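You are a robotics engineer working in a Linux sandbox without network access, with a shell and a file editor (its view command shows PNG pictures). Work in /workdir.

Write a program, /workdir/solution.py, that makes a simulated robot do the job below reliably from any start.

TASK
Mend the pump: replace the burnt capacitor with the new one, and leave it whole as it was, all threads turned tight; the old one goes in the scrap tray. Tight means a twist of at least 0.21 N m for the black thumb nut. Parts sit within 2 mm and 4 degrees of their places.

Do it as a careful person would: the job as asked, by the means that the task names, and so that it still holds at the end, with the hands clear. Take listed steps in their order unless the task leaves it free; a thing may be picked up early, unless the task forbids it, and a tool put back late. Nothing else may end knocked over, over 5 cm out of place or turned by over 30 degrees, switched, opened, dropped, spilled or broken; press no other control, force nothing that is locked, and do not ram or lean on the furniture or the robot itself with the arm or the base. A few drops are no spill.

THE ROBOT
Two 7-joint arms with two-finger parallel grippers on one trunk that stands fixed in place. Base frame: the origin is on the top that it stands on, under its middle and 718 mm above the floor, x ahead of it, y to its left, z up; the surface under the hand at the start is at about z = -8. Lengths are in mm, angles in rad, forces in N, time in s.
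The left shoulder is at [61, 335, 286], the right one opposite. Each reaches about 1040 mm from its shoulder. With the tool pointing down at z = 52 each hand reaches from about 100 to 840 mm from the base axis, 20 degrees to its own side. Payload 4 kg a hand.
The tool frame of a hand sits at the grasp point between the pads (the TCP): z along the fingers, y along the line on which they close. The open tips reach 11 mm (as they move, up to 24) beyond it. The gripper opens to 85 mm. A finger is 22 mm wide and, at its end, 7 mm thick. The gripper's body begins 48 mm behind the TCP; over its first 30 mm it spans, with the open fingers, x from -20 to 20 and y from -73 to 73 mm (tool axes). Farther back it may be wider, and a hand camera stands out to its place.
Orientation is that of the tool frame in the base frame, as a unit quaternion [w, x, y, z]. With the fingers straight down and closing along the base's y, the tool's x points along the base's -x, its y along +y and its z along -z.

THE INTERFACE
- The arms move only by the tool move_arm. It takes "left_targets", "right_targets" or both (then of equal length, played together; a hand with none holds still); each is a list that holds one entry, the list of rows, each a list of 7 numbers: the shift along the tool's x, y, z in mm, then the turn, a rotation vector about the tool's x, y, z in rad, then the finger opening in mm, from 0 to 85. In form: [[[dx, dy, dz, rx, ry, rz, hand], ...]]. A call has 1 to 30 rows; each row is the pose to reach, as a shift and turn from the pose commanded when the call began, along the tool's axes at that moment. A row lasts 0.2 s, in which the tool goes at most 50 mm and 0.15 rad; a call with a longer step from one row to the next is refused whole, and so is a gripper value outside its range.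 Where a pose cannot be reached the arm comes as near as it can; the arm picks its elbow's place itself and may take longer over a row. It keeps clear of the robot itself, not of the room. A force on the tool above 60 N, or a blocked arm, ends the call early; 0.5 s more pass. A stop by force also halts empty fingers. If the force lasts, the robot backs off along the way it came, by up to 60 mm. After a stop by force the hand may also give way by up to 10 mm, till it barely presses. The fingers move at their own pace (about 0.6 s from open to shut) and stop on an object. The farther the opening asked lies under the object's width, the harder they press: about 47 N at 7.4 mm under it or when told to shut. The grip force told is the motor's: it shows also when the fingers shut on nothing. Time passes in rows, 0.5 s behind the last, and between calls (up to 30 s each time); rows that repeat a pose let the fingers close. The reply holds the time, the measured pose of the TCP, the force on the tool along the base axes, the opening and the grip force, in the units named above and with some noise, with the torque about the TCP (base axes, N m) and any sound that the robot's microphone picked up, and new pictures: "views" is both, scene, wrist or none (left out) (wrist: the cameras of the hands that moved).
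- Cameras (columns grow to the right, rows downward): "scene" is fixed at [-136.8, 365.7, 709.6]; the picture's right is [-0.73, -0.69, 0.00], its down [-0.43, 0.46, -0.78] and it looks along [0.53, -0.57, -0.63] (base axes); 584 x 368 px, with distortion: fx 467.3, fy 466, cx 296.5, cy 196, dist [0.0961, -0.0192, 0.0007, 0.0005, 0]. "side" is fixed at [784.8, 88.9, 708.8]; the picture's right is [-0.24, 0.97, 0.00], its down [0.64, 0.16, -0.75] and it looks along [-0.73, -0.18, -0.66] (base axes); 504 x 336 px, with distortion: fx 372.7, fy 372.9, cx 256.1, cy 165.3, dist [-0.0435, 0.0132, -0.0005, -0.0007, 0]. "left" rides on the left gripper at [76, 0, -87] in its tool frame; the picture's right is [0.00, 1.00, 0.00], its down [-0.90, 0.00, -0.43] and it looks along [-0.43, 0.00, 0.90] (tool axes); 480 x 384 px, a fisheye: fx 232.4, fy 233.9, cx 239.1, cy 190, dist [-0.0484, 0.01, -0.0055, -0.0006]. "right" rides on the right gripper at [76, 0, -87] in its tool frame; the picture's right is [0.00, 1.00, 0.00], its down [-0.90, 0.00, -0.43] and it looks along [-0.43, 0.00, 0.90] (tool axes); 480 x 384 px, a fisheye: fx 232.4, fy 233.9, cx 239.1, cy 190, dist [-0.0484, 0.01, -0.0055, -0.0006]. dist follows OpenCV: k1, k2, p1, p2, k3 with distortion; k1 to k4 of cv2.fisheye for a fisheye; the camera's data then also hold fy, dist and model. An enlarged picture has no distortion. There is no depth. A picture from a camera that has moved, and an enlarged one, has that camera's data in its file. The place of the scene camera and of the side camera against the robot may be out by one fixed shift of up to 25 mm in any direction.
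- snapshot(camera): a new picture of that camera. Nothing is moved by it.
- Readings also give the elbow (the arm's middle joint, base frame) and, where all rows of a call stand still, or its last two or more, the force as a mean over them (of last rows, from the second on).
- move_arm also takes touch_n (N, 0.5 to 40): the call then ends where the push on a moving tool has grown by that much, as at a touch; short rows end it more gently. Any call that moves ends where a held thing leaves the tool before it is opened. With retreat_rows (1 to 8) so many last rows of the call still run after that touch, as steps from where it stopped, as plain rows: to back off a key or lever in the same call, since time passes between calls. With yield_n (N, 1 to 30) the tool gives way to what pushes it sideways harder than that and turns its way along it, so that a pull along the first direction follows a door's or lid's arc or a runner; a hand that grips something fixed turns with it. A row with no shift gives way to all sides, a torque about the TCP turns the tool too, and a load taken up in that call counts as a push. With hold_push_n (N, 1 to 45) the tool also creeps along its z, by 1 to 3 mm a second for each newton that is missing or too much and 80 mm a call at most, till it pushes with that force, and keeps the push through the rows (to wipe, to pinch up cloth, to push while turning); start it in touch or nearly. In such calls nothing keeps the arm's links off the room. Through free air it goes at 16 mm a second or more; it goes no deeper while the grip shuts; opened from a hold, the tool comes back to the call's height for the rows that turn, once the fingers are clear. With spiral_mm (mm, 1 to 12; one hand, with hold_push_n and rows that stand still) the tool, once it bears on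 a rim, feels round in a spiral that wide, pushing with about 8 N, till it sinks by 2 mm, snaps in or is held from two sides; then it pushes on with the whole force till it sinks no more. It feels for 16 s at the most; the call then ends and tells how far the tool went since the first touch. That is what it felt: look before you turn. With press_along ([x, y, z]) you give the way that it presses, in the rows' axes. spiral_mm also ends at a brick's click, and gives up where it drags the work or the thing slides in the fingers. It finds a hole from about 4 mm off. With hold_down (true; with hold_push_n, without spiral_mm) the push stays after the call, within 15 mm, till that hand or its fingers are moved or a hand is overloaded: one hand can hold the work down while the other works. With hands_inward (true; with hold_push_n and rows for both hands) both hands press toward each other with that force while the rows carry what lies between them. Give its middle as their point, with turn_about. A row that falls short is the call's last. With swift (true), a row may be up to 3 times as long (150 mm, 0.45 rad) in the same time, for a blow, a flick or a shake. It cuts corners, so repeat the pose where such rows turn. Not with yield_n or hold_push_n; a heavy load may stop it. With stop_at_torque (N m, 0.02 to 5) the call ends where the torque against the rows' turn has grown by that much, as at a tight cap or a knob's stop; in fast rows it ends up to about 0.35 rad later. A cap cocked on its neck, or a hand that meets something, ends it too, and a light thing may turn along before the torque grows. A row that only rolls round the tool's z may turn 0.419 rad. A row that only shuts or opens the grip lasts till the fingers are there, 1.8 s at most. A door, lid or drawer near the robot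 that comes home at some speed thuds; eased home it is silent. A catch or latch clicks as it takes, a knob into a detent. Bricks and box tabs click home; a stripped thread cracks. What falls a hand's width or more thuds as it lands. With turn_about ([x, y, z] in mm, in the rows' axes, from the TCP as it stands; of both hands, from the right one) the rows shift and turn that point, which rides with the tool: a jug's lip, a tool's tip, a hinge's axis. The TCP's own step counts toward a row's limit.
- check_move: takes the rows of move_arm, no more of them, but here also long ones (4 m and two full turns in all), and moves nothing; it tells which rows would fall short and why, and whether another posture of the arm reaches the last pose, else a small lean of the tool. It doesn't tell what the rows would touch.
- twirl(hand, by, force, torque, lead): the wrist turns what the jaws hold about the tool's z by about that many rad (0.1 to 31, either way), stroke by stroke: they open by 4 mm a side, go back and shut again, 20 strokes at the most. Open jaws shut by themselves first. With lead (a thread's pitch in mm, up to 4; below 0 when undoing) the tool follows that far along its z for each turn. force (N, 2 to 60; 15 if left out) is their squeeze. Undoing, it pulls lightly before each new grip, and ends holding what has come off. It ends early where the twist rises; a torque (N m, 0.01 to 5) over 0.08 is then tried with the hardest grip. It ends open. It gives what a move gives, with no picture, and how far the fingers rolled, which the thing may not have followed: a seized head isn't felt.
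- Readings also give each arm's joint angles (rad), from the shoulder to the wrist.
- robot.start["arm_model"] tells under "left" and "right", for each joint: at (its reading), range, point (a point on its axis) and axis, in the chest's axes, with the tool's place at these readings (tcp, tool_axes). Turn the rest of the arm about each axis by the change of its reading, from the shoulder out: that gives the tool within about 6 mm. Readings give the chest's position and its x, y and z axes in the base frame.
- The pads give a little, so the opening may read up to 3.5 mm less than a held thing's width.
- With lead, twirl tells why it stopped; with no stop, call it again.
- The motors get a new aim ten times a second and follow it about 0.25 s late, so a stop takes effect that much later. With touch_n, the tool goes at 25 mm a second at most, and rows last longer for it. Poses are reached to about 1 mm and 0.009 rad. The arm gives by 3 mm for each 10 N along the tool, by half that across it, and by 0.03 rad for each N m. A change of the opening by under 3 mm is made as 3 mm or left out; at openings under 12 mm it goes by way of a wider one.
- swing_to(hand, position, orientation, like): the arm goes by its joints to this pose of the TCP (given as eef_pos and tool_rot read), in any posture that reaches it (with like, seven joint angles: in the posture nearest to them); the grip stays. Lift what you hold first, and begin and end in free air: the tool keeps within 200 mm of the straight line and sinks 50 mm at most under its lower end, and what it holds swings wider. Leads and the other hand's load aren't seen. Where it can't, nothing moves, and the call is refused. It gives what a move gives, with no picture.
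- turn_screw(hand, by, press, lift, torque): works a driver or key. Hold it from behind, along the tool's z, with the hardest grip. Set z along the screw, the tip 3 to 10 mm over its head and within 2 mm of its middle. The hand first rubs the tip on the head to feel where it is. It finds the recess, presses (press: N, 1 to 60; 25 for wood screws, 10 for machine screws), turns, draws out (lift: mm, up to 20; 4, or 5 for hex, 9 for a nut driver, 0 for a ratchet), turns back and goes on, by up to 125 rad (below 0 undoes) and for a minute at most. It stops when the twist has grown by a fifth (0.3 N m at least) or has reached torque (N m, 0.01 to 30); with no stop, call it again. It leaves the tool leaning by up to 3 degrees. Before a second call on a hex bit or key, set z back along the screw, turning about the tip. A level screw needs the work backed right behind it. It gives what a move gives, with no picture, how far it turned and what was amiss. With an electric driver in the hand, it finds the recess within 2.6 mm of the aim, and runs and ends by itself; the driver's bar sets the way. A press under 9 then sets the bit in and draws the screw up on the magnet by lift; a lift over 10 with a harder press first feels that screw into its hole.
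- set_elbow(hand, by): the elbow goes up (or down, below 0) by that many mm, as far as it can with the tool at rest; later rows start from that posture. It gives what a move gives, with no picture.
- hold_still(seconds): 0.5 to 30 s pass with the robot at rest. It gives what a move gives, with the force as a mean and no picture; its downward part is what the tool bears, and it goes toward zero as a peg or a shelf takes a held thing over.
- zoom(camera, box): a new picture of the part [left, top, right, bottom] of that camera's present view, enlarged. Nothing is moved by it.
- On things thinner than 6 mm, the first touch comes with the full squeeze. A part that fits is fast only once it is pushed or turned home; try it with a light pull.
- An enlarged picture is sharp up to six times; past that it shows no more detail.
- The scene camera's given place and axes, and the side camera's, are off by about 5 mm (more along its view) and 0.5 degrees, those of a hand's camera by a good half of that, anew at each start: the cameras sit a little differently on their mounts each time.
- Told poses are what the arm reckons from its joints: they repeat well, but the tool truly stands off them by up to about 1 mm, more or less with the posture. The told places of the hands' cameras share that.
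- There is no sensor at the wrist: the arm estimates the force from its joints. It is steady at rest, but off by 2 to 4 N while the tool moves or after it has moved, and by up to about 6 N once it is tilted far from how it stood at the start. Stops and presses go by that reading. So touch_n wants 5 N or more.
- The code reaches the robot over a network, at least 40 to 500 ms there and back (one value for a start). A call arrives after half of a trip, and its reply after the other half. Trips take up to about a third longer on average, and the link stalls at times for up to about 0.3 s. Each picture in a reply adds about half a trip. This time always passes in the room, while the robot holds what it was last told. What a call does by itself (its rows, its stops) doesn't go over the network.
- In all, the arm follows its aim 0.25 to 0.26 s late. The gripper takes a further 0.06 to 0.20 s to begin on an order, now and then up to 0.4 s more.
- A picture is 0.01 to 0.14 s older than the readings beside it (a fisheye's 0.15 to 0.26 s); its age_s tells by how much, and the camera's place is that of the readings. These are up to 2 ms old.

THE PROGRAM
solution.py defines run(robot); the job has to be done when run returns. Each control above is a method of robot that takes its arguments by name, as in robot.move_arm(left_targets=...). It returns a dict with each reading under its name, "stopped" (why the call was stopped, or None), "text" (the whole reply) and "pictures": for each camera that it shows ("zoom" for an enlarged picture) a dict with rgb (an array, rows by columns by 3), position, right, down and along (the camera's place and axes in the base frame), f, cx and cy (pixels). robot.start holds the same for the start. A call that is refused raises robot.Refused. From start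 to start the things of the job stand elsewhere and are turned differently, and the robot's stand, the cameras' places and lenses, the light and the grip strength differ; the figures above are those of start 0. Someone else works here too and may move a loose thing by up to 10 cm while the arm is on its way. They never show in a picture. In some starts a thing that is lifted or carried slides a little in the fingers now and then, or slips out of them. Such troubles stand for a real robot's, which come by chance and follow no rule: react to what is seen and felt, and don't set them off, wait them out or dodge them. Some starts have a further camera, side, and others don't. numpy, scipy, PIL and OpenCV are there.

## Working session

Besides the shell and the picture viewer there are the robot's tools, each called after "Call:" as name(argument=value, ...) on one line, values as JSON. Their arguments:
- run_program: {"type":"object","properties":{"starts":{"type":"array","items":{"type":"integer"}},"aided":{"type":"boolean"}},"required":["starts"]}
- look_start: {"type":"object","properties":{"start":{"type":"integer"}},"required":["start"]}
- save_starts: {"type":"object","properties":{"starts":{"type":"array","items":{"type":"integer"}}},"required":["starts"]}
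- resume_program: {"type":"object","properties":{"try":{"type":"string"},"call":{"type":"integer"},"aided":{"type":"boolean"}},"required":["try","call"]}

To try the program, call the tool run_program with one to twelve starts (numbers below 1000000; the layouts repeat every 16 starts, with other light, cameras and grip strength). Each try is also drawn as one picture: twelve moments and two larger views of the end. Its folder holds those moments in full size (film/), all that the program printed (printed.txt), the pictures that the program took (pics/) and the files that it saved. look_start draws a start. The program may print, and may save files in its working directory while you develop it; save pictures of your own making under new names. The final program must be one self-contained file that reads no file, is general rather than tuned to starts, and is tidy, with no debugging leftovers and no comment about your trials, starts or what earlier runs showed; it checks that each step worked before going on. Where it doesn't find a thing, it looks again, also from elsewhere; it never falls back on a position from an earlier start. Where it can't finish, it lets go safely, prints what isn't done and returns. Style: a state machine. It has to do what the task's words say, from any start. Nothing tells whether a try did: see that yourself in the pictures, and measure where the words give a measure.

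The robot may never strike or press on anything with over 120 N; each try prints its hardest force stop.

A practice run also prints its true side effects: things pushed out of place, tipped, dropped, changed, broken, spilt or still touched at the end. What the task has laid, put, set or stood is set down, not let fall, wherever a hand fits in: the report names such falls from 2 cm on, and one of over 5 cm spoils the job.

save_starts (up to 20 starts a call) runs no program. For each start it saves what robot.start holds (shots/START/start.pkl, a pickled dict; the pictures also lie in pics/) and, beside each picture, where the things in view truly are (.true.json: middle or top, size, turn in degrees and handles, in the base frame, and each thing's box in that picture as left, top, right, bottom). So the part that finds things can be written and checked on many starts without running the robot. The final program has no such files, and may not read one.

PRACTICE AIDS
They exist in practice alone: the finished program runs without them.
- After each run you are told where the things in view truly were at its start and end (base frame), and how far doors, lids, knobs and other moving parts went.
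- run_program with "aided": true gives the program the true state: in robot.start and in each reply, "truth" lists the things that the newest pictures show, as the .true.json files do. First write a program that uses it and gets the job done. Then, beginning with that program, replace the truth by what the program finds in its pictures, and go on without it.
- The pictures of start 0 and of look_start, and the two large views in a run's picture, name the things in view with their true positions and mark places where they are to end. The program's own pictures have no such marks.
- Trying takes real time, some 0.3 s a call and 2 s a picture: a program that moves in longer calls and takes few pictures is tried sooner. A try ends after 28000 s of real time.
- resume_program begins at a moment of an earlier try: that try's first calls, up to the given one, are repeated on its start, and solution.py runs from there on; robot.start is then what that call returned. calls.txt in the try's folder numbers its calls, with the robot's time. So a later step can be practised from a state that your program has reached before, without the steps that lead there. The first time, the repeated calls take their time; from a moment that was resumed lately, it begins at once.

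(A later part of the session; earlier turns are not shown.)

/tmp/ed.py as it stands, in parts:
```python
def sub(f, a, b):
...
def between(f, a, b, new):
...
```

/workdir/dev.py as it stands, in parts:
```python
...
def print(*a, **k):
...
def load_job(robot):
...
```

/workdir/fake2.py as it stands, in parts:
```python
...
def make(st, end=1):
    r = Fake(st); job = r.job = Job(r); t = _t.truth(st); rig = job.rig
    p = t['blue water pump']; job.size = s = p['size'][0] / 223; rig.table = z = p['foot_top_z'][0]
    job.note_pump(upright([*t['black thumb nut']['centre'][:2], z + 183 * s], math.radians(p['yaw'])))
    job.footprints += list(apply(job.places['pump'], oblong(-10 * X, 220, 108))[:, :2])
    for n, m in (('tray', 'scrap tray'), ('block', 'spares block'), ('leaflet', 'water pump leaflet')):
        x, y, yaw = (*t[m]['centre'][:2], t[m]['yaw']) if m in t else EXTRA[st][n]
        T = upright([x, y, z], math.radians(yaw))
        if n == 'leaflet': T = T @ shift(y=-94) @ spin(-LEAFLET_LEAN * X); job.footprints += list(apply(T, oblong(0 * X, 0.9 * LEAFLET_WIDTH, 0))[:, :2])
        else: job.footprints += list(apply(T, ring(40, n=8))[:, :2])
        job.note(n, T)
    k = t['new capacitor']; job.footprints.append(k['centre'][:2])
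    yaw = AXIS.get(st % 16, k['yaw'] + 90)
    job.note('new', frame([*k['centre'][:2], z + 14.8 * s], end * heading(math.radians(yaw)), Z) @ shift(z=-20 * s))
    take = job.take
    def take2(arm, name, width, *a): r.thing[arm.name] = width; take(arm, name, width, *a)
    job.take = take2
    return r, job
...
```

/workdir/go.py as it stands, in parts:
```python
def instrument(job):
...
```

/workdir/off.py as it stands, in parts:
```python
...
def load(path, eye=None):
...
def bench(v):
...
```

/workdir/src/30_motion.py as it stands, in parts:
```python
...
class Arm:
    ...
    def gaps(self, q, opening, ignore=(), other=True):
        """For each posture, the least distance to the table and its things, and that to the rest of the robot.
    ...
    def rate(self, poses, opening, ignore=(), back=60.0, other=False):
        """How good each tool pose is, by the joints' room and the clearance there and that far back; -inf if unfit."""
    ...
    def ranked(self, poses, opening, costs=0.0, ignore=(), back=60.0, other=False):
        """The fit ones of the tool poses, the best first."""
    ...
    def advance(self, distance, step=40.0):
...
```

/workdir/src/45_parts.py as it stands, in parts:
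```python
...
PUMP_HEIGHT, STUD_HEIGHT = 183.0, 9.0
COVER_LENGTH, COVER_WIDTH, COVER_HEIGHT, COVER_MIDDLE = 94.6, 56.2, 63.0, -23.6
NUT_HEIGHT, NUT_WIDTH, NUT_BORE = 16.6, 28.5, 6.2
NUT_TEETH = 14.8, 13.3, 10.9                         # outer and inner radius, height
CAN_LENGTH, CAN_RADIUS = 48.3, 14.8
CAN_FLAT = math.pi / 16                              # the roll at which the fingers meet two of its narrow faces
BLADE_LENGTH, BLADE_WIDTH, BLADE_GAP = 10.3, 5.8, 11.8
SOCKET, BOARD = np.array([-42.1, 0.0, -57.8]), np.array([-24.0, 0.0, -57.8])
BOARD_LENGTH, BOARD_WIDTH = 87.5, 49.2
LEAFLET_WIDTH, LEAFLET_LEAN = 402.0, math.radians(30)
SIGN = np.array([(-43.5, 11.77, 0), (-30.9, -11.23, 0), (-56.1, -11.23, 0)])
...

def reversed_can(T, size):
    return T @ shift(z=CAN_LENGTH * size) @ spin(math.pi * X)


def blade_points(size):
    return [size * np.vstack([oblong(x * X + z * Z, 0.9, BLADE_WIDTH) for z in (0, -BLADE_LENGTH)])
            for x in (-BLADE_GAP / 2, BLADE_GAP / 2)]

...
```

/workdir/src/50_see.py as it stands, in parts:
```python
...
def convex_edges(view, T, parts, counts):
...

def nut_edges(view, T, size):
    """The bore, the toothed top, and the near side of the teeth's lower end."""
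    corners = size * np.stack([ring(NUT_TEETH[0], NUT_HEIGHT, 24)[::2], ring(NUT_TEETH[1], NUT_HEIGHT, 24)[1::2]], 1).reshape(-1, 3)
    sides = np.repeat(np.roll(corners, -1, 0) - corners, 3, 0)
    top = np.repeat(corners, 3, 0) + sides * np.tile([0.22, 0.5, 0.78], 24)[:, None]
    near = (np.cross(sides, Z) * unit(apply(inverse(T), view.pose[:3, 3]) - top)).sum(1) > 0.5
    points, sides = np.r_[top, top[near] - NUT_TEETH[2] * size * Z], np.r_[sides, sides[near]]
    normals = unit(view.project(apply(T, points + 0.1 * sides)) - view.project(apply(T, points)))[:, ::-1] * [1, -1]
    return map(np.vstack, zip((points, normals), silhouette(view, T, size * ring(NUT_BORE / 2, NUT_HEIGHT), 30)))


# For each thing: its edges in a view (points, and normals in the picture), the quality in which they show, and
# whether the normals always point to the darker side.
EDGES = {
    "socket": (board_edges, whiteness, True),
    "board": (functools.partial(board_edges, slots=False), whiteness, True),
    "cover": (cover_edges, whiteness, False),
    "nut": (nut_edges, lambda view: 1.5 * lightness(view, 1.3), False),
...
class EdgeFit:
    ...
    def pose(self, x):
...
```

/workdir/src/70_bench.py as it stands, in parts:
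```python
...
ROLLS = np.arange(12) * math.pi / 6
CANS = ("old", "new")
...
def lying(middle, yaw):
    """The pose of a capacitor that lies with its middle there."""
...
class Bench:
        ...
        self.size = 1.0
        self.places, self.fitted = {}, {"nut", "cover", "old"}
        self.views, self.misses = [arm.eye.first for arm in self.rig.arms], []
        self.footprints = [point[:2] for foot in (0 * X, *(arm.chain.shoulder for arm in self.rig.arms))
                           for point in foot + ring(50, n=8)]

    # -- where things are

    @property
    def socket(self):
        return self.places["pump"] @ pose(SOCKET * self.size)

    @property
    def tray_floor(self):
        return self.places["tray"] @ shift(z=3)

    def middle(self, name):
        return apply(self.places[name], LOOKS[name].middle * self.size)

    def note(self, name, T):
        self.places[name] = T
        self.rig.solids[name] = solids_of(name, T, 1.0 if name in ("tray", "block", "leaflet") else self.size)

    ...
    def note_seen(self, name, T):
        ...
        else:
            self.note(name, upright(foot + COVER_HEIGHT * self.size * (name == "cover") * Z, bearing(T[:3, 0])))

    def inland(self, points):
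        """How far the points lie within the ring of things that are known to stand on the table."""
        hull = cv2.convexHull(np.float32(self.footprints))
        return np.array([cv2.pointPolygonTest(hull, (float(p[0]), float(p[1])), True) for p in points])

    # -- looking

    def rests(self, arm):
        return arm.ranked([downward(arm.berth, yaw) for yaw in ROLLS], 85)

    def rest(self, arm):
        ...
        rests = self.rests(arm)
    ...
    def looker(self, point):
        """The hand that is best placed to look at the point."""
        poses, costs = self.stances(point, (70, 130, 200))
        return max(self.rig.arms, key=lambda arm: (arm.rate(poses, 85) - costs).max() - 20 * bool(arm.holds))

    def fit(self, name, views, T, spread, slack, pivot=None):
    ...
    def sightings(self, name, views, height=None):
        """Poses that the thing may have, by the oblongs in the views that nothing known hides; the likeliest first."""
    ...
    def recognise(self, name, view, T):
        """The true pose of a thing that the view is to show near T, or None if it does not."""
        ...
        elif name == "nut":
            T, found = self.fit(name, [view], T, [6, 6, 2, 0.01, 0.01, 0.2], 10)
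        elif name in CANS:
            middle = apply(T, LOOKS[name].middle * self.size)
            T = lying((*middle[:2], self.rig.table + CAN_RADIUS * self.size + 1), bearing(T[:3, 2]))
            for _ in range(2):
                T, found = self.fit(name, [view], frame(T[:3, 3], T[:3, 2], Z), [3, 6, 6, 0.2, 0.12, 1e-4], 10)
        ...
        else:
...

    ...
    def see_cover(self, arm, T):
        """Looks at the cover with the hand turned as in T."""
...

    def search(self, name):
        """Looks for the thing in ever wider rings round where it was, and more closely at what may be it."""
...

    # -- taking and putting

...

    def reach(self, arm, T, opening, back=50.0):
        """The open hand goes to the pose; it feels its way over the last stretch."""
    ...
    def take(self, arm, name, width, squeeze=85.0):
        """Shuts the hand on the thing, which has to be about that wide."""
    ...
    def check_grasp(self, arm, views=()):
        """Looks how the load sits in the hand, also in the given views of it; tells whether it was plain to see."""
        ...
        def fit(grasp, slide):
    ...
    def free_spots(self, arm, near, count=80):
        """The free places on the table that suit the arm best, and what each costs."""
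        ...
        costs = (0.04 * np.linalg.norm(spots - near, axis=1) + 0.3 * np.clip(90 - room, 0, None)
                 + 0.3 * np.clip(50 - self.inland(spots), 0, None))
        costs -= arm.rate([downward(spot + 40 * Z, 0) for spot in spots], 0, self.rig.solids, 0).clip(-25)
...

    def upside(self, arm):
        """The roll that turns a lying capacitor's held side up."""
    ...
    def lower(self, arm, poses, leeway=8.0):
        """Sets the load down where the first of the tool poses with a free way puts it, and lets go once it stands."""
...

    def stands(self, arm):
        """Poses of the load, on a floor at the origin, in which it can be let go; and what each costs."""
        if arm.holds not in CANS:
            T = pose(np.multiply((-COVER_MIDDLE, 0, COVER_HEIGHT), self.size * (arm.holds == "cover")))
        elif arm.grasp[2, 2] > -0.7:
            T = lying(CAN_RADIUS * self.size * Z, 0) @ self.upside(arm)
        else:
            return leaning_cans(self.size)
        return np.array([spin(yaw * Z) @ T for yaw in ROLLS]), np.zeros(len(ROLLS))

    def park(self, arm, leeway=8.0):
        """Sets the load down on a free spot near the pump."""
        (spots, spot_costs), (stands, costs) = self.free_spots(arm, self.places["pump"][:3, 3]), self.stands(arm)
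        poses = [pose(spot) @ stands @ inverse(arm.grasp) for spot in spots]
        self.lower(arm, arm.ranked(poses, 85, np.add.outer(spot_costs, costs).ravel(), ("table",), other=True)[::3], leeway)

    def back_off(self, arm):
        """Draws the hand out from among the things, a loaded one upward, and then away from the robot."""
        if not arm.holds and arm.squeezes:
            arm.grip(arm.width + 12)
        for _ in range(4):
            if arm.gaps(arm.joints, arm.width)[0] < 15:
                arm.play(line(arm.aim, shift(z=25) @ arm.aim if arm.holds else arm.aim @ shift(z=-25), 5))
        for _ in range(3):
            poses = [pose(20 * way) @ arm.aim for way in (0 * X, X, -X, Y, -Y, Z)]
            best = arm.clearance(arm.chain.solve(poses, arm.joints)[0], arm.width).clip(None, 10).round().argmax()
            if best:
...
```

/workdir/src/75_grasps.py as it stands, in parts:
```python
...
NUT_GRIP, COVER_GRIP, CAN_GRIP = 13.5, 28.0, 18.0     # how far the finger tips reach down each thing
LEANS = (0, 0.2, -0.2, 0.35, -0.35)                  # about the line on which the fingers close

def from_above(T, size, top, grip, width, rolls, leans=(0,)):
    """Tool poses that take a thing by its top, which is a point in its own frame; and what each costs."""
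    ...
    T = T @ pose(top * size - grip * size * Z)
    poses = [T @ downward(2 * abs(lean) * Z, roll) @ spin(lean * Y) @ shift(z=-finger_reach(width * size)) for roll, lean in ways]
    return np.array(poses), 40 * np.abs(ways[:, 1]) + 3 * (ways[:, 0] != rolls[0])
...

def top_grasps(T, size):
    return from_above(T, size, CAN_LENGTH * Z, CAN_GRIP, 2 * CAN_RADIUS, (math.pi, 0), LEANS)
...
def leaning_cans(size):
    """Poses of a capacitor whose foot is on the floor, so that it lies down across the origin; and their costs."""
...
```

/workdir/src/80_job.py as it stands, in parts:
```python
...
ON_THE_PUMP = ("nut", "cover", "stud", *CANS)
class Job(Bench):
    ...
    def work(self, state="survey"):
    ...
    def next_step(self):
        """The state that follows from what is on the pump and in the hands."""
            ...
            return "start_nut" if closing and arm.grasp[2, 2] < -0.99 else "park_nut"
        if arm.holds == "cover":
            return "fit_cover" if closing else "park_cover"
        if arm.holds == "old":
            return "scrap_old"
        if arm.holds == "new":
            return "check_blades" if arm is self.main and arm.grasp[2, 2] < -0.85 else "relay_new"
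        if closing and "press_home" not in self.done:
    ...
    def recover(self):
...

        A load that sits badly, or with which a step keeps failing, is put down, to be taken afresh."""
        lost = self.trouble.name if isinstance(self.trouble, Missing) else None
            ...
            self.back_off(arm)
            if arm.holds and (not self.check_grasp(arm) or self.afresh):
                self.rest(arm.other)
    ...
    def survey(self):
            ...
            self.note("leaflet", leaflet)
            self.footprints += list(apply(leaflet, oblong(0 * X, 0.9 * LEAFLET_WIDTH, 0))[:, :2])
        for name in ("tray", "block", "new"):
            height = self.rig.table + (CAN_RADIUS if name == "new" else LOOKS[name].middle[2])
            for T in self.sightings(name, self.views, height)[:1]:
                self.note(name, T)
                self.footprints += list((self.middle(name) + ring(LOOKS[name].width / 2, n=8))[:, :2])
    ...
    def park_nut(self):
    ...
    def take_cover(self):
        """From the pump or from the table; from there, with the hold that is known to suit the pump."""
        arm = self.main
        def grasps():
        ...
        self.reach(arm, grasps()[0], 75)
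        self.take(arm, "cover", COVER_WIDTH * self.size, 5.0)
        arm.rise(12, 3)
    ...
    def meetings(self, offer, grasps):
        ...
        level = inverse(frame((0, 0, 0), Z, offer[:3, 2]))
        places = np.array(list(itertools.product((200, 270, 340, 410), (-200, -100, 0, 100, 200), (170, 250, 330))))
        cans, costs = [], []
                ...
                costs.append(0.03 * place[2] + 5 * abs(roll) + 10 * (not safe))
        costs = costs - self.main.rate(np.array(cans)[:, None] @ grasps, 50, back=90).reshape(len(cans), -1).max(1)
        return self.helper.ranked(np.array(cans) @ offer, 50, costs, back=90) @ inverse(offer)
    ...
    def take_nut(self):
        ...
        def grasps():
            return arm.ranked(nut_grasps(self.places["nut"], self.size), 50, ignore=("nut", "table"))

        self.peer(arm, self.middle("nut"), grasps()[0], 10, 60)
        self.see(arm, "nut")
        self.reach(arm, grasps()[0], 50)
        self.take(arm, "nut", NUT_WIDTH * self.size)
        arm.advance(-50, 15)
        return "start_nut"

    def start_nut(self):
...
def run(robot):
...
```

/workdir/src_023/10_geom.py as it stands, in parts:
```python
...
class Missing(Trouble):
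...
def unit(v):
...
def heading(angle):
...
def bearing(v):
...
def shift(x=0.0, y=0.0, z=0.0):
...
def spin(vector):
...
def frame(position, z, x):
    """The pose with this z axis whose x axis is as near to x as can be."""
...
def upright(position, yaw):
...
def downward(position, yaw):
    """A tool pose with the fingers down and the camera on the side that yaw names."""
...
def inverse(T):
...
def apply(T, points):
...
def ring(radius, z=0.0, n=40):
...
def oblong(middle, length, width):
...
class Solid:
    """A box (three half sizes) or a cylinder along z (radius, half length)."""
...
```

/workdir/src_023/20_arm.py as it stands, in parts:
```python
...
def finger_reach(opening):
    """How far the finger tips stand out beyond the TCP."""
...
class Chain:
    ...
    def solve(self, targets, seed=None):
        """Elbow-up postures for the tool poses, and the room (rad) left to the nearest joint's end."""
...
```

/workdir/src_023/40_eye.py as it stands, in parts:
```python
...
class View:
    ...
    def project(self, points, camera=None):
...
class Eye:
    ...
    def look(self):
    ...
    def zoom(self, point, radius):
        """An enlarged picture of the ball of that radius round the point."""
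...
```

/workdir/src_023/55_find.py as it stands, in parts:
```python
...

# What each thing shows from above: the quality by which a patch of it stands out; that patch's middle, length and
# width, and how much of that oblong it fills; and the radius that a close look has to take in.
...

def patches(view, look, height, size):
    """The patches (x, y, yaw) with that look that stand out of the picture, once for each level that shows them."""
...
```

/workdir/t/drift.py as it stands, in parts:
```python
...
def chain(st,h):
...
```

View /workdir/view/a.png

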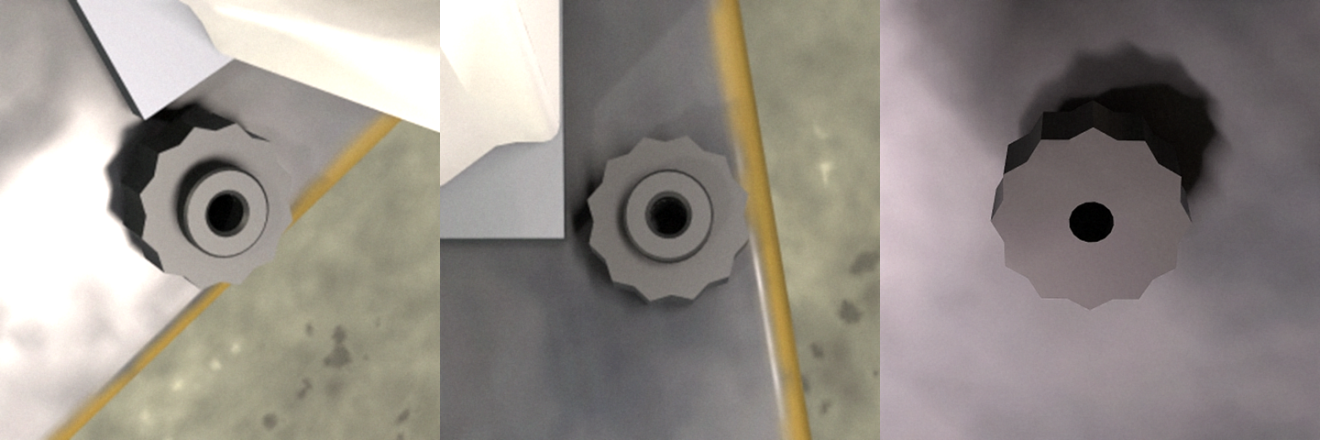

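```bash
cd /workdir && cat > e1.py <<'EOF'
from ed import *
# --- the nut from both sides
sub('45_parts.py', '''NUT_TEETH = 14.8, 13.3, 10.9                         # outer and inner radius, height
''', '''NUT_TEETH = 14.8, 13.3, 10.9                         # outer and inner radius, height
NUT_COLLAR = 7.6, 4.1                                # outer and inner radius of the face that it stands on
''')
between('50_see.py', 'def nut_edges', '# For each thing: its edges', '''def nut_edges(view, T, size):
    """The toothed face that is turned to the camera, the rings on that side, and the near teeth's far end."""
    camera = apply(inverse(T), view.pose[:3, 3])
    if camera[2] > NUT_HEIGHT / 2:
        height, depth, rings = NUT_HEIGHT, -NUT_TEETH[2], [size * ring(NUT_BORE / 2, NUT_HEIGHT)]
    else:
        height, depth, rings = NUT_HEIGHT - NUT_TEETH[2], NUT_TEETH[2], [size * ring(radius) for radius in NUT_COLLAR]
    corners = size * np.stack([ring(NUT_TEETH[0], height, 24)[::2], ring(NUT_TEETH[1], height, 24)[1::2]], 1).reshape(-1, 3)
    sides = np.repeat(np.roll(corners, -1, 0) - corners, 3, 0)
    face = np.repeat(corners, 3, 0) + sides * np.tile([0.22, 0.5, 0.78], 24)[:, None]
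    near = (np.cross(sides, Z) * unit(camera - face)).sum(1) > 0.5
    points, sides = np.r_[face, face[near] + depth * size * Z], np.r_[sides, sides[near]]
    normals = unit(view.project(apply(T, points + 0.1 * sides)) - view.project(apply(T, points)))[:, ::-1] * [1, -1]
    return map(np.vstack, zip((points, normals), convex_edges(view, T, rings, (30, 30))))


''')
sub('45_parts.py', '''def reversed_can(T, size):
    return T @ shift(z=CAN_LENGTH * size) @ spin(math.pi * X)
''', '''def reversed_can(T, size):
    return T @ shift(z=CAN_LENGTH * size) @ spin(math.pi * X)


def reversed_nut(T, size):
    return T @ shift(z=NUT_HEIGHT * size) @ spin(math.pi * X)
''')
EOF
PYTHONPATH=. python3 e1.py; cat > t/n6.py <<'EOF'
import sys; sys.path.insert(0,'/workdir')
from off import *
ims=[];labs=[]
fs=[f'runs/023_start71/v{n}_recover_zl' for n in (160,211,262,317,364)]+sorted(glob.glob('runs/02[235]_*/v*take_nut*.png'))
for f in fs:
    v=load(f); b=bench(v)
    T=upright([-4,-283,v.table],0) if '71/' in f else v.places['nut']
    rs=[b.fit('nut',[v],U,[6,6,2,.01,.01,.2],10,pose(apply(T,8*Z))) for U in (T,reversed_nut(T,v.size))]
    print(f[5:],[round(r[1],2) for r in rs],max(rs,key=lambda r:r[1])[0][:3,3]-(0,0,v.table),flush=True)
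EOF
OMP_NUM_THREADS=1 python3 t/n6.py
```

```text
023_start71/v160_recover_zl [0.45, 0.5] [  -5.16 -283.09   17.37]
023_start71/v211_recover_zl [0.43, 0.5] [  -5.2  -283.04   17.32]
023_start71/v262_recover_zl [0.38, 0.55] [  -5.23 -283.53   17.13]
023_start71/v317_recover_zl [0.38, 0.53] [  -4.58 -283.48   16.38]
023_start71/v364_recover_zl [0.54, 0.68] [  -5.91 -283.37   16.97]
022_start49/v284_take_nut_zr.png [0.6, 0.19] [ 74.46 151.51   1.43]
022_start50/v267_take_nut_zl.png [0.8, 0.31] [ 141.75 -113.9    -0.28]
022_start51/v419_take_nut_zl.png [0.65, 0.27] [ 272.52 -103.39    0.39]
022_start52/v275_take_nut_zl.png [0.73, 0.4] [178.97  -8.86   2.01]
022_start53/v239_take_nut_zr.png [0.79, 0.39] [128.04 151.71   2.04]
022_start54/v294_take_nut_zr.png [0.7, 0.28] [ 26.84 142.2    1.43]
022_start55/v267_take_nut_zl.png [0.64, 0.2] [ 177.93 -190.23    0.58]
022_start56/v266_take_nut_zl.png [0.68, 0.17] [ -48.98 -182.47   -1.16]
022_start57/v325_take_nut_zl.png [0.82, 0.41] [ 309.4  -143.14    1.58]
022_start58/v245_take_nut_zl.png [0.7, 0.3] [ 105.75 -114.94    0.16]
022_start59/v286_take_nut_zl.png [0.79, 0.35] [261.61 -37.87   0.65]
022_start64/v275_take_nut_zr.png [0.68, 0.24] [108.47 159.45   1.08]
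023_start60/v232_take_nut_zl.png [0.78, 0.4] [  54.04 -147.74    1.17]
023_start61/v240_take_nut_zl.png [0.75, 0.37] [ 140.26 -160.75   -0.64]
023_start62/v230_take_nut_zl.png [0.77, 0.21] [  46.68 -155.25    1.34]
023_start63/v256_take_nut_zr.png [0.75, 0.37] [ 54.89 132.98   0.1 ]
023_start65/v270_take_nut_zr.png [0.67, 0.19] [ 74.36 150.25   1.04]
023_start66/v251_take_nut_zl.png [0.74, 0.37] [ 142.73 -112.77   -1.35]
023_start67/v231_take_nut_zl.png [0.76, 0.33] [272.69 -76.3    1.02]
023_start69/v244_take_nut_zr.png [0.86, 0.44] [127.18 151.9    1.14]
023_start70/v261_take_nut_zr.png [0.64, 0.21] [ 25.8  139.94   1.24]
025_start100/v279_take_nut_zl.png [0.78, 0.22] [177.63  -5.73  -0.  ]
025_start100/v299_take_nut_zl.png [0.77, 0.44] [305.65 122.37   0.06]
025_start100/v317_take_nut_zl.png [0.78, 0.41] [313.03 144.29   0.55]
025_start104/v300_take_nut_zl.png [0.78, 0.35] [ -49.6  -182.56   -0.81]
025_start73/v273_take_nut_zl.png [0.79, 0.35] [ 309.26 -142.86    0.04]
025_start74/v259_take_nut_zl.png [0.71, 0.26] [ 105.64 -113.62   -0.93]
025_start75/v291_take_nut_zl.png [0.75, 0.35] [293.17 -35.14   1.58]
025_start76/v364_take_nut_zl.png [0.79, 0.23] [-12.58 -98.88   0.28]
025_start77/v257_take_nut_zl.png [0.69, 0.26] [ 139.98 -160.2     0.34]
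025_start78/v277_take_nut_zl.png [0.8, 0.23] [  44.48 -154.68    1.31]
025_start79/v260_take_nut_zr.png [0.78, 0.33] [ 55.89 132.82   1.61]
025_start84/v279_take_nut_zl.png [0.78, 0.39] [178.37  -5.5    0.44]
```

```bash
cd /workdir && cat > e1.py <<'EOF'
from ed import *
# --- looks get the patch's height over the floor
between('55_find.py', '# What each thing shows from above', 'def patches', '''# What each thing shows from above: the quality by which a patch of it stands out; that patch's middle, its height
# over the floor, its length and width, and how much of that oblong it fills; and the radius of a close look.
Look = collections.namedtuple("Look", "quality middle height length width fill radius")
LOOKS = {
    "cover": Look(yellowness, SIGN.mean(0), COVER_HEIGHT, 23, 20, 0.55, 50),
    "pump": Look(whiteness, BOARD, PUMP_HEIGHT + BOARD[2], BOARD_LENGTH, BOARD_WIDTH, 0.84, 60),
    "nut": Look(darkness, NUT_HEIGHT * Z, NUT_HEIGHT, NUT_BORE, NUT_BORE, 0.84, 30),
    "new": Look(whiteness, 23 * Z, CAN_RADIUS, 52, 30, 0.84, 45),
    "old": Look(brownness, 23 * Z, CAN_RADIUS, 52, 30, 0.84, 45),
    "tray": Look(redness, 21 * Z, 21, 102, 92, 0.84, 130),
    "block": Look(brownness, 9 * Z, 9, 66, 66, 0.84, 60),
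}


''')
sub('80_job.py', '''            height = self.rig.table + (CAN_RADIUS if name == "new" else LOOKS[name].middle[2])
            for T in self.sightings(name, self.views, height)[:1]:
''', '''            for T in self.sightings(name, self.views, self.rig.table + LOOKS[name].height)[:1]:
''')
sub('80_job.py', '''list(apply(leaflet, oblong(0 * X, 0.9 * LEAFLET_WIDTH, 0))[:, :2])''',
    '''list(apply(leaflet, list(itertools.product((-180, 180), (0,), (0, 280))))[:, :2])''')

# --- recognising and searching on two floors
sub('70_bench.py', '''            T, found = self.fit(name, [view], T, [6, 6, 2, 0.01, 0.01, 0.2], 10)
''', '''            T, found = max((self.fit(name, [view], end, [6, 6, 2, 0.01, 0.01, 0.2], 10, pose(T[:3, 3]))
                            for end in (T, reversed_nut(T, self.size))), key=lambda result: result[1])
''')
sub('70_bench.py', '''            T = lying((*middle[:2], self.rig.table + CAN_RADIUS * self.size + 1), bearing(T[:3, 2]))
''', '''            floor = self.deck[2] if middle[2] > self.deck[2] else self.rig.table
            T = lying((*middle[:2], floor + CAN_RADIUS * self.size + 1), bearing(T[:3, 2]))
''')
sub('70_bench.py', '''    @property
    def tray_floor(self):''', '''    @property
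    def deck(self):
        """The middle of the pump's flat top, which is the cover's or the board."""
        return apply(self.places["pump"], BOARD * self.size * (1, 1, "cover" not in self.fitted))

    @property
    def tray_floor(self):''')
between('70_bench.py', '    def search(self, name):', '    # -- taking and putting', '''    def leads(self, name, views):
        """The likeliest sightings of a thing; a loose one may lie on the table or on top of the pump."""
        if name == "pump" or name in self.fitted:
            return self.sightings(name, views)[:3]
        low, high = (self.sightings(name, views, floor + LOOKS[name].height * self.size)
                     for floor in (self.rig.table, self.deck[2]))
        return [T for T in high if np.linalg.norm(T[:2, 3] - self.deck[:2]) < 60][:1] + low[:3]

    def search(self, name):
        """Looks for the thing in ever wider rings round where it was, and more closely at what may be it."""
        if name == "pump" or name in self.fitted:
            name = "cover" if "cover" in self.fitted else "pump"
        last, views, tried = self.middle(name), [], []
        for spot in (last, *(last + ring(80, n=4)), self.deck, *(last + ring(180, n=7)), None):
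            if spot is None:
                views += self.views
            else:
                with contextlib.suppress(Barred):
                    arm = self.looker(spot)
                    self.face(arm, spot, (160, 240, 320), 40)
                    views.append(arm.eye.zoom(spot, 100 if name == "nut" else 140))
            for T in self.leads(name, views) if views else ():
                point = apply(T, LOOKS[name].middle * self.size)
                if all(np.linalg.norm(point - lead) > 15 for lead in tried):
                    tried.append(point)
                    with contextlib.suppress(Barred):
                        arm = self.looker(point)
                        self.face(arm, point)
                        T = self.recognise(name, arm.eye.zoom(point, LOOKS[name].radius + 5), T)
                        if T is not None:
                            return self.note_seen(name, T)
        raise Missing(name)

''')
sub('70_bench.py', ''' - costs).max() - 20 * bool(arm.holds))''', ''' - costs).max())''')
sub('80_job.py', '''(not self.check_grasp(arm) or self.afresh):''', '''(not self.check_grasp(arm) or self.afresh or lost):''')
sub('80_job.py', '''        A load that sits badly, or with which a step keeps failing, is put down, to be taken afresh."""''',
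 '''        A load is put down for a search, and also if it sits badly or a step keeps failing with it."""''')
sub('70_bench.py', '''                 + 0.3 * np.clip(50 - self.inland(spots), 0, None))''', '''                 + self.brink(spots))''')
sub('70_bench.py', '''    # -- looking
''', '''    def brink(self, points):
        """The cost of handling things at these points, from where they might roll off the table."""
        return np.interp(self.inland(points), (-400, 50, 130), (140, 5, 0))

    # -- looking
''')
between('80_job.py', '''        places = np.array(list(itertools.product((200, 270''', '''        costs = costs - self.main.rate(np.array(cans)''', '''        places = np.array(list(itertools.product(range(130, 420, 70), range(-200, 201, 100), (170, 250, 330))))
        cans, costs = [], []
        for place, cost in zip(places, self.brink(places) + 0.03 * places[:, 2]):
            for azimuth, lean, roll in itertools.product((1.1, 1.57, 2.0), (0.7, 1.0), (0, 0.4, -0.4)):
                axis = math.sin(lean) * heading(azimuth * self.main.side) + math.cos(lean) * Z
                cans.append(frame(place, axis, -Z) @ spin(roll * Z) @ level)
                costs.append(cost + 5 * abs(roll))
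''')

# --- grasps
between('75_grasps.py', 'def from_above', 'def top_grasps', '''def from_above(T, size, top, grip, width, rolls, leans, offsets=(0,)):
    """Tool poses that take a thing by its top, which is a point in its own frame; and what each costs."""
    ways = np.array(list(itertools.product(rolls, leans, offsets)))
    poses = [T @ downward((top - grip * Z) * size + (offset, 0, 7 * lean ** 2), roll) @ spin(lean * Y)
             @ shift(z=-finger_reach(width * size)) for roll, lean, offset in ways]
    return np.array(poses), np.abs(ways) @ (0, 40, 1.5) + 3 * (ways[:, 0] != rolls[0])


def nut_grasps(T, size):
    return from_above(T, size, NUT_HEIGHT * Z, NUT_GRIP, NUT_WIDTH, ROLLS, (0,))[0]


def loose_nut_grasps(T, size):
    """Tool poses that take the nut off the table, and what each costs.

    If it does not stand upright, the hand leans so far that it can set the nut down a quarter turn farther over."""
    if T[2, 2] > 0.7:
        return from_above(T, size, NUT_HEIGHT * Z, NUT_GRIP, NUT_WIDTH, ROLLS, (0, 0.7, -0.7))
    ups = [T[:3, :3] @ heading(roll) for roll in ROLLS + NUT_FLAT] if T[2, 2] < -0.7 else [T[:3, 2]]
    middle = apply(T, NUT_HEIGHT / 2 * size * Z) + 2 * Z
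    return np.array([frame(middle - 3.5 * up, -Z, side * up) @ spin(side * lean * -Y) @ shift(z=-finger_reach(NUT_WIDTH))
                     for up in ups for side, lean in ((1, 0.72), (-1, 0.85))]), 0


def cover_grasps(T, size):
    return from_above(T, size, COVER_MIDDLE * X, COVER_GRIP, COVER_WIDTH, (math.pi, 0), (*LEANS, 0.7, -0.7), (0, 25, -25))


''')
sub('45_parts.py', '''CAN_FLAT = math.pi / 16                              # the roll at which the fingers meet two of its narrow faces
''', '''NUT_FLAT, CAN_FLAT = math.pi / 12, math.pi / 16      # the rolls at which the fingers lie flat on them
''')
between('70_bench.py', '''        if arm.holds not in CANS:
            T = pose(np.multiply''', '''        elif arm.grasp[2, 2] > -0.7:''', '''        if arm.holds == "cover":
            T = pose(np.multiply((-COVER_MIDDLE, 0, COVER_HEIGHT), self.size))
        elif arm.holds == "nut":
            on_edge = frame(NUT_WIDTH / 2 * self.size * Z, X, Z) @ self.upside(arm)
            T = np.eye(4) if arm.grasp[2, 2] < 0 else on_edge
''')
sub('80_job.py', '''            return arm.ranked(nut_grasps(self.places["nut"], self.size), 50, ignore=("nut", "table"))
''', '''            poses, costs = loose_nut_grasps(self.places["nut"], self.size)
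            return arm.ranked(poses, 42, costs, ("nut", "table"))
''')
sub('80_job.py', '''        self.reach(arm, grasps()[0], 50)
        self.take(arm, "nut", NUT_WIDTH * self.size)
        arm.advance(-50, 15)
        return "start_nut"
''', '''        self.reach(arm, grasps()[0], 42)
        self.take(arm, "nut", NUT_WIDTH * self.size)
        arm.advance(-50, 15)
        return self.next_step()
''')
EOF
PYTHONPATH=. python3 e1.py; cat > t/r1.py <<'EOF'
import sys; sys.path.insert(0,'/workdir')
from fake2 import *
import pickle,glob
def job_of(run,part):
    st=int(run.split('start')[1])%16
    r,job=make(st); d=pickle.load(open(glob.glob(f'/workdir/runs/{run}/job{part}*.pk')[0],'rb'))
    job.size,job.places,job.footprints,job.rig.table=d['size'],d['places'],d['footprints'],d['table']
    job.rig.solids={k:[Solid(inverse(a),*h) for a,h in v] for k,v in d['solids'].items()}
    job.main,job.helper=job.rig.arms if d['main']=='left' else job.rig.arms[::-1]
    for k,v in d['more'].items(): setattr(job,k,v)
    return r,job
if __name__=='__main__':
    r,job=job_of('025_start80','268_take')
    poses,costs=cover_grasps(job.places['cover'],job.size)
    ways=list(itertools.product((3.14,0),(*LEANS,.7,-.7),(0,25,-25)))
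    for a in job.rig.arms:
        for op in (75,66):
            rt=a.rate(poses,op,('cover',)); print(a.name,op,[(w,round(x)) for w,x in zip(ways,rt) if x>-1e9])
    r,job=job_of('023_start71','496_take')
    T=reversed_nut(job.places['nut'],job.size); T[2,3]=job.rig.table+16.5
    poses,costs=loose_nut_grasps(T,job.size)
    for a in job.rig.arms: print(a.name,a.rate(poses,42,('nut','table')))
    T[:2,3]=(170,-190)
    poses,costs=loose_nut_grasps(T,job.size)
    for a in job.rig.arms: print(a.name,a.rate(poses,42,('nut','table')))
    print(inverse(poses[0])@T, inverse(poses[1])@T, poses[0], poses[1])
EOF
OMP_NUM_THREADS=1 python3 t/r1.py
```

```text
left 75 []
left 66 []
right 75 []
right 66 [((3.14, -0.2, -25), -21), ((3.14, -0.35, -25), -17), ((0, 0.2, -25), -22), ((0, 0.35, -25), -19)]
left [-inf -inf -inf -inf -inf -inf -inf -inf -inf -inf -inf -inf -inf -inf -inf -inf -inf -inf -inf -inf -inf -inf -inf -inf]
right [  -inf   -inf   -inf   -inf   -inf   -inf   -inf   -inf   -inf   -inf   -inf   -inf   -inf   -inf   -inf   -inf   -inf   -inf   -inf   -inf   -inf   -inf -21.11   -inf]
left [-inf -inf -inf -inf -inf -inf -inf -inf -inf -inf -inf -inf -inf -inf -inf -inf -inf -inf -inf -inf -inf -inf -inf -inf]
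right [-inf -inf -inf -inf -inf -inf -inf -inf -inf -inf -inf -inf -inf -inf -inf -inf -inf -inf -inf -inf -inf -inf -inf -inf]
[[ 0.73  0.19  0.66 -1.47]
 [-0.26  0.97  0.   -0.  ]
 [-0.64 -0.17  0.75 16.08]
 [ 0.    0.    0.    1.  ]] [[-0.64 -0.17 -0.75  2.36]
 [ 0.26 -0.97 -0.    0.  ]
 [-0.73 -0.19  0.66 16.33]
 [ 0.    0.    0.    1.  ]] [[  -0.4     0.85    0.35  163.78]
 [   0.64    0.53   -0.56 -180.08]
 [  -0.66    0.     -0.75   24.14]
 [   0.      0.      0.      1.  ]] [[   0.35   -0.85    0.4   162.65]
 [  -0.56   -0.53   -0.64 -178.28]
 [   0.75    0.     -0.66   22.03]
 [   0.      0.      0.      1.  ]]
```

```bash
cd /workdir && cat > t/r2.py <<'EOF'
import sys; sys.path.insert(0,'/workdir/t')
from r1 import *
r,job=job_of('023_start71','496_take')
T=reversed_nut(job.places['nut'],job.size); T[2,3]=job.rig.table+16.5
T[:2,3]=(170,-190)
poses,costs=loose_nut_grasps(T,job.size)
print(job.rig.solids.keys(), {k:v[:3,3] for k,v in job.places.items()})
for a in job.rig.arms:
    q,room=a.chain.solve(poses); print(room); print(a.gaps(q,42,('nut','table'),False))
EOF
OMP_NUM_THREADS=1 python3 t/r2.py
```

```text
dict_keys(['pump', 'stud', 'leaflet', 'tray', 'block', 'nut', 'old', 'new', 'cover']) {'pump': array([265.21, -42.8 , 177.85]), 'stud': array([265.21, -42.8 , 177.85]), 'old': array([ 300.91, -295.03,   12.17]), 'cover': array([265.47, -42.02, 177.59]), 'nut': array([  -5.94, -282.93,   -5.33]), 'leaflet': array([384.36, -17.04,  -5.  ]), 'tray': array([ 285.35, -287.57,   -5.  ]), 'block': array([209.75, 160.47,  -5.  ]), 'new': array([270.95,  -1.55, 120.67])}
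[ 0.55 -0.03  0.21 -0.03  0.53  0.07  0.79  0.48  0.74  0.59  0.32  0.1  -1.   -1.   -1.   -1.    0.17 -1.    0.6   0.46  0.92  0.55  0.59  0.25]
(array([ 10.96,  12.81,  -8.1 , -17.25, -42.6 , -55.38, -34.05, -32.83,  -8.71, -16.94,  -7.38,  -6.14, -17.42,   0.15,  25.16,  27.23,  23.92,  25.59,  23.92,  25.43,  23.92,  25.43,  23.92,  25.43]), array([ -9.29,  -5.8 ,  36.06,  48.64,  93.41,  91.48, 100.11, 101.28,  90.21,  91.05,  74.73,  78.6 ,  44.18,  58.91,   3.97,  -4.77, -87.12, -94.61, -46.84, -43.55,  19.45,  -1.43,  -0.61, -26.06]))
[ 0.52 -0.06  0.79 -0.02  0.86 -0.06  0.85 -0.05  0.74 -0.02  0.39 -0.07 -0.08  0.09 -0.7  -0.49 -1.   -1.   -1.   -0.97 -0.48 -0.29  0.08  0.11]
(array([ 10.96,  12.81,  -8.1 , -17.25, -42.6 , -55.38, -34.05, -32.83,  -8.71, -16.94,  -7.38,  -6.14,  -0.56,   0.96,  23.92,  25.44, -19.23, -11.4 , -10.54,  25.43,  23.92,  25.43,  23.92,  25.43]), array([ -9.29,  -5.53,  36.06,  48.64,  93.41,  91.48,  98.11,  99.28,  88.21,  89.05,  72.73,  76.6 ,  40.75,  40.39, -20.71,   7.43, -88.73, -76.28, -91.94, -60.19, -19.95,  17.5 ,   1.25, -34.25]))
```

```bash
cd /workdir && cat > e1.py <<'EOF'
from ed import *
between('75_grasps.py', 'def loose_nut_grasps', 'def top_grasps', '''def loose_nut_grasps(T, size):
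    """Tool poses that pick the nut up, and what each costs.

    If it does not stand upright, the hand is to lean so far that it can set the nut down a quarter turn farther over."""
    sides = [T[:3, :3] @ heading(roll) for roll in ROLLS + NUT_FLAT] if abs(T[2, 2]) > 0.7 else [T[:3, 2]]
    foot = apply(T, NUT_HEIGHT / 2 * size * Z) - (NUT_GRIP - NUT_HEIGHT / 2) * size * Z
    poses, costs = [], []
    for (lean, camera), side in itertools.product(((0, 1), (0.85, -1), (0.72, 1)), sides):
        tips = frame(foot + math.sin(lean) * (10 * Z - 5 * side), -Z, camera * side) @ spin(-camera * lean * Y)
        poses.append(tips @ shift(z=-finger_reach(NUT_WIDTH * size)))
        costs.append(60 * (bool(lean) == (T[2, 2] > 0.7)))
    return np.array(poses), np.array(costs)


def cover_grasps(T, size):
    leans, offsets = (*LEANS, 0.7, -0.7), (0, 18, -18, 34, -34)
    return from_above(T, size, COVER_MIDDLE * X, COVER_GRIP, COVER_WIDTH, (math.pi, 0), leans, offsets)


''')
sub('75_grasps.py', '7 * lean ** 2', '2 * abs(lean)')
between('70_bench.py', '    def stands(self, arm):', '    def back_off', '''    def stands(self, arm):
        """Poses of the load, on a floor at the origin, in which it can be let go; and what each costs."""
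        uprightness = -arm.grasp[2, 2]
        if arm.holds in CANS and uprightness > 0.7:
            return leaning_cans(self.size)
        if arm.holds in CANS:
            T = lying(CAN_RADIUS * self.size * Z, 0) @ self.upside(arm)
        elif arm.holds == "cover":
            T = pose(np.multiply((-COVER_MIDDLE, 0, COVER_HEIGHT), self.size))
        elif -0.9 < uprightness < 0.4:
            T = frame(NUT_WIDTH / 2 * self.size * Z, X, Z) @ self.upside(arm)
        else:
            T = np.eye(4) if uprightness > 0 else reversed_nut(np.eye(4), self.size)
        return np.array([spin(yaw * Z) @ T for yaw in ROLLS]), np.zeros(len(ROLLS))

    def park(self, arm, leeway=8.0):
        """Sets the load down on a free spot near the pump; the nut so that there is room for its best grasp."""
        (spots, spot_costs), (stands, costs) = self.free_spots(arm, self.places["pump"][:3, 3]), self.stands(arm)
        spots, costs = np.array([pose(spot) for spot in spots])[:, None], np.add.outer(spot_costs, costs).ravel()
        if arm.holds == "nut":
            grasps = [poses[costs.argmin()] for poses, costs in (loose_nut_grasps(T, self.size) for T in stands)]
            costs -= self.main.rate(spots @ grasps, 42, ("table",)).clip(-100) / 2
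        poses = arm.ranked(spots @ stands @ inverse(arm.grasp), arm.width + 25, costs, ("table",), other=True)
        self.lower(arm, poses[::3], leeway)

''')
between('80_job.py', '''        """From the pump or from the table; from there''', '''        self.take(arm, "cover"''', '''        """From the pump or from the table; from there, if there is room, with a hold that suits the pump."""
        arm, opening = self.main, COVER_WIDTH * self.size + 13

        def grasps():
            poses, costs = cover_grasps(self.places["cover"], self.size)
            costs = costs - arm.rate(cover_grasps(self.places["pump"], self.size)[0], opening, ON_THE_PUMP).clip(-100)
            return arm.ranked(poses, opening, costs, ("cover", "stud", *CANS))

        self.see_cover(arm, grasps()[0])
        self.reach(arm, grasps()[0], opening)
''')
EOF
PYTHONPATH=. python3 e1.py; sed -i "s/job.footprints += list(apply(T, oblong(0 \* X, 0.9 \* LEAFLET_WIDTH, 0))\[:, :2\])/job.footprints += list(apply(T, list(itertools.product((-180, 180), (0,), (0, 280))))[:, :2])/" fake2.py; grep -c "0, 280" fake2.py; (OMP_NUM_THREADS=1 timeout 550 python3 t/dry.py 0 1 2 3 4 5 6 7 > /tmp/d1.txt 2>&1 & OMP_NUM_THREADS=1 timeout 550 python3 t/dry.py 8 9 10 11 12 13 14 15 > /tmp/d2.txt 2>&1; wait); cut -c1-230 /tmp/d1.txt /tmp/d2.txt | sed -E "s/\{'.*\}//; s/press.*z\[[^]]*\]//"
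```

```text
1
0 1 right  345 22s nut [108. 129.] cover [157.  28.]  RELAY right 55 to [ 151. -134.    1.] meet [ 410. -133.  210.]
1 1 right  352 24s nut [ 74. 151.] cover [85. 80.]  RELAY right 55 to [332. -64.   3.] meet [340.  57. 198.]
2 1 left  310 25s nut [ 142. -114.] cover [152. -35.]  meet [410.  34. 210.]
3 1 left  295 9s nut [ 273. -103.] cover [303.  -6.]  meet [410.  45. 199.]
4 1 left  379 15s nut [177.  -6.] cover [173. 114.]  RELAY right 64 to [  7. 119.   1.] meet [128.  42. 366.]
5 1 left  299 9s nut [ 307. -149.] cover [297. -71.]  meet [ 340. -155.  199.]
6 1 right  330 14s nut [296.  50.] cover [245. -82.]  RELAY right 30 to [  82. -158.    3.] meet [ 340. -135.  211.]
7 1 left  304 20s nut [ 176. -192.] cover [ 116. -126.]  meet [410. -66. 211.]
8 1 left  363 19s nut [ -48. -212.] cover [ 162. -158.]  RELAY left 60 to [150. 212.   9.] meet [130.  35. 371.]
9 1 left  304 15s nut [ 311. -144.] cover [  30. -164.]  meet [340. 134. 210.]
10 1 left  292 28s nut [ 136. -146.] cover [  26. -187.]  meet [340. 134. 210.]
11 1 left  305 9s nut [294. -36.] cover [194.   6.]  meet [ 410. -166.  211.]
12 1 left  304 10s nut [ 325. -146.] cover [  43. -166.]  meet [410. -66. 210.]
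13 1 left  302 25s nut [ 141. -160.] cover [ 341. -112.]  meet [340. 134. 211.]
14 1 left  290 10s nut [  78. -154.] cover [306. -85.]  meet [ 340. -155.  199.]
15 1 left  287 12s nut [ 116. -136.] cover [ 168. -226.]  meet [340. 133. 210.]
```

```bash
cd /workdir && sed -i 's/self.brink(places) + 0.03 \* places\[:, 2\]/self.brink(places) + 0.15 * places[:, 2]/' src/80_job.py && (OMP_NUM_THREADS=1 timeout 550 python3 t/dry.py 4 -4 0 > /tmp/d1.txt 2>&1 & OMP_NUM_THREADS=1 timeout 550 python3 t/dry.py 8 -8 > /tmp/d2.txt 2>&1; wait); cut -c1-230 /tmp/d1.txt /tmp/d2.txt | sed -E "s/\{'.*\}//; s/press.*z\[[^]]*\]//"; ls runs/025_start80/job2[56]* runs/025_start73/job*nut*
```

```text
4 1 left  379 16s nut [177.  -6.] cover [173. 114.]  RELAY right 64 to [  7. 119.   1.] meet [119.  28. 217.]
4 -1 left  383 16s nut [177.  -6.] cover [173. 114.]  RELAY right 64 to [ 11. 119.   1.] meet [156. 136. 203.]
0 1 right  345 19s nut [108. 129.] cover [157.  28.]  RELAY right 55 to [ 151. -134.    1.] meet [ 410. -133.  210.]
8 1 left  368 16s nut [ -48. -212.] cover [ 162. -158.]  RELAY left 60 to [150. 212.   9.] meet [116. -68. 211.]
8 -1 left  360 16s nut [ -48. -212.] cover [ 162. -158.]  RELAY left 60 to [150. 211.   9.] meet [116. -68. 211.]
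runs/025_start73/job120_park_nut.pk
runs/025_start73/job271_take_nut.pk
runs/025_start73/job279_start_nut.pk
runs/025_start80/job251_recover.pk
runs/025_start80/job253_take_cover.pk
runs/025_start80/job255_recover.pk
runs/025_start80/job268_give_up.pk
runs/025_start80/job268_recover.pk
runs/025_start80/job268_take_cover.pk
```

```bash
cd /workdir && cat > x1.py <<'EOF'
exec(open.__name__ and '')
EOF
cp go.py x1.py; cat >> x1.py <<'EOF'

def run(robot):
    job = instrument(load_job(robot))
    job.note('nut', reversed_nut(job.places['nut'], job.size))
    see, job.see = job.see, lambda *a: None
    while job.places['nut'][2, 2] < 0.7:
        job.take_nut(); job.park_nut()
    job.see = see
    job.work('take_nut')
    _b.print('END', DEV['state'])
EOF
python3 mk.py x1.py runs/025_start73 271_take_nut
```

```text
(no output)
```

Call:
resume_program(try="025_start73", call=271, aided=true)

```text
start 73: the program ran to its end; ended at 1201 s after 131 calls; force stops 0; side effects: none; picture: runs/026_start73/film.png
truly, at the start (base frame, mm): blue water pump middle [192.0, -43.0, 88.0], turned -98.0 degrees; grey terminal cover middle [194.0, -31.0, 142.0], turned -98.0 degrees; new capacitor middle [289.0, 163.0, 12.0], turned 76.0 degrees; black thumb nut middle [191.0, -54.0, 180.0], turned -98.0 degrees; scrap tray top [254.0, -263.0, -1.0], turned -104.0 degrees; water pump leaflet middle [461.0, 10.0, 120.0], turned -77.0 degrees; spares block middle [229.0, 174.0, 5.0], turned -91.0 degrees; work cloth middle [564.0, 258.0, -4.0], its own corners [[202.0, 583.0, -3.0], [431.0, -200.0, -4.0], [883.0, -33.0, -5.0], [711.0, 682.0, -4.0]], 100% lying open; scrap tray middle [254.0, -263.0, 9.0], turned -104.0 degrees
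truly, at the end (base frame, mm): blue water pump middle [192.0, -44.0, 88.0], turned -97.0 degrees; grey terminal cover middle [194.0, -31.0, 142.0], turned -98.0 degrees; new capacitor middle [196.0, -14.0, 135.0], turned -96.0 degrees; black thumb nut middle [191.0, -54.0, 180.0], turned -76.0 degrees; burnt capacitor middle [254.0, -272.0, 14.0], turned 166.0 degrees; scrap tray top [254.0, -263.0, -1.0], turned -104.0 degrees
truly, parts that move: orange side cutters handle turns from 0 (shut) to 38 (open) degrees: -0 at the start, -0 to -0 on the way, -0 at the end
take_nut#35: the nut is not where it was
take_nut#42: the nut is not where it was
take_nut#51: the nut is not where it was
take_nut#58: the nut is not where it was
END finish
```

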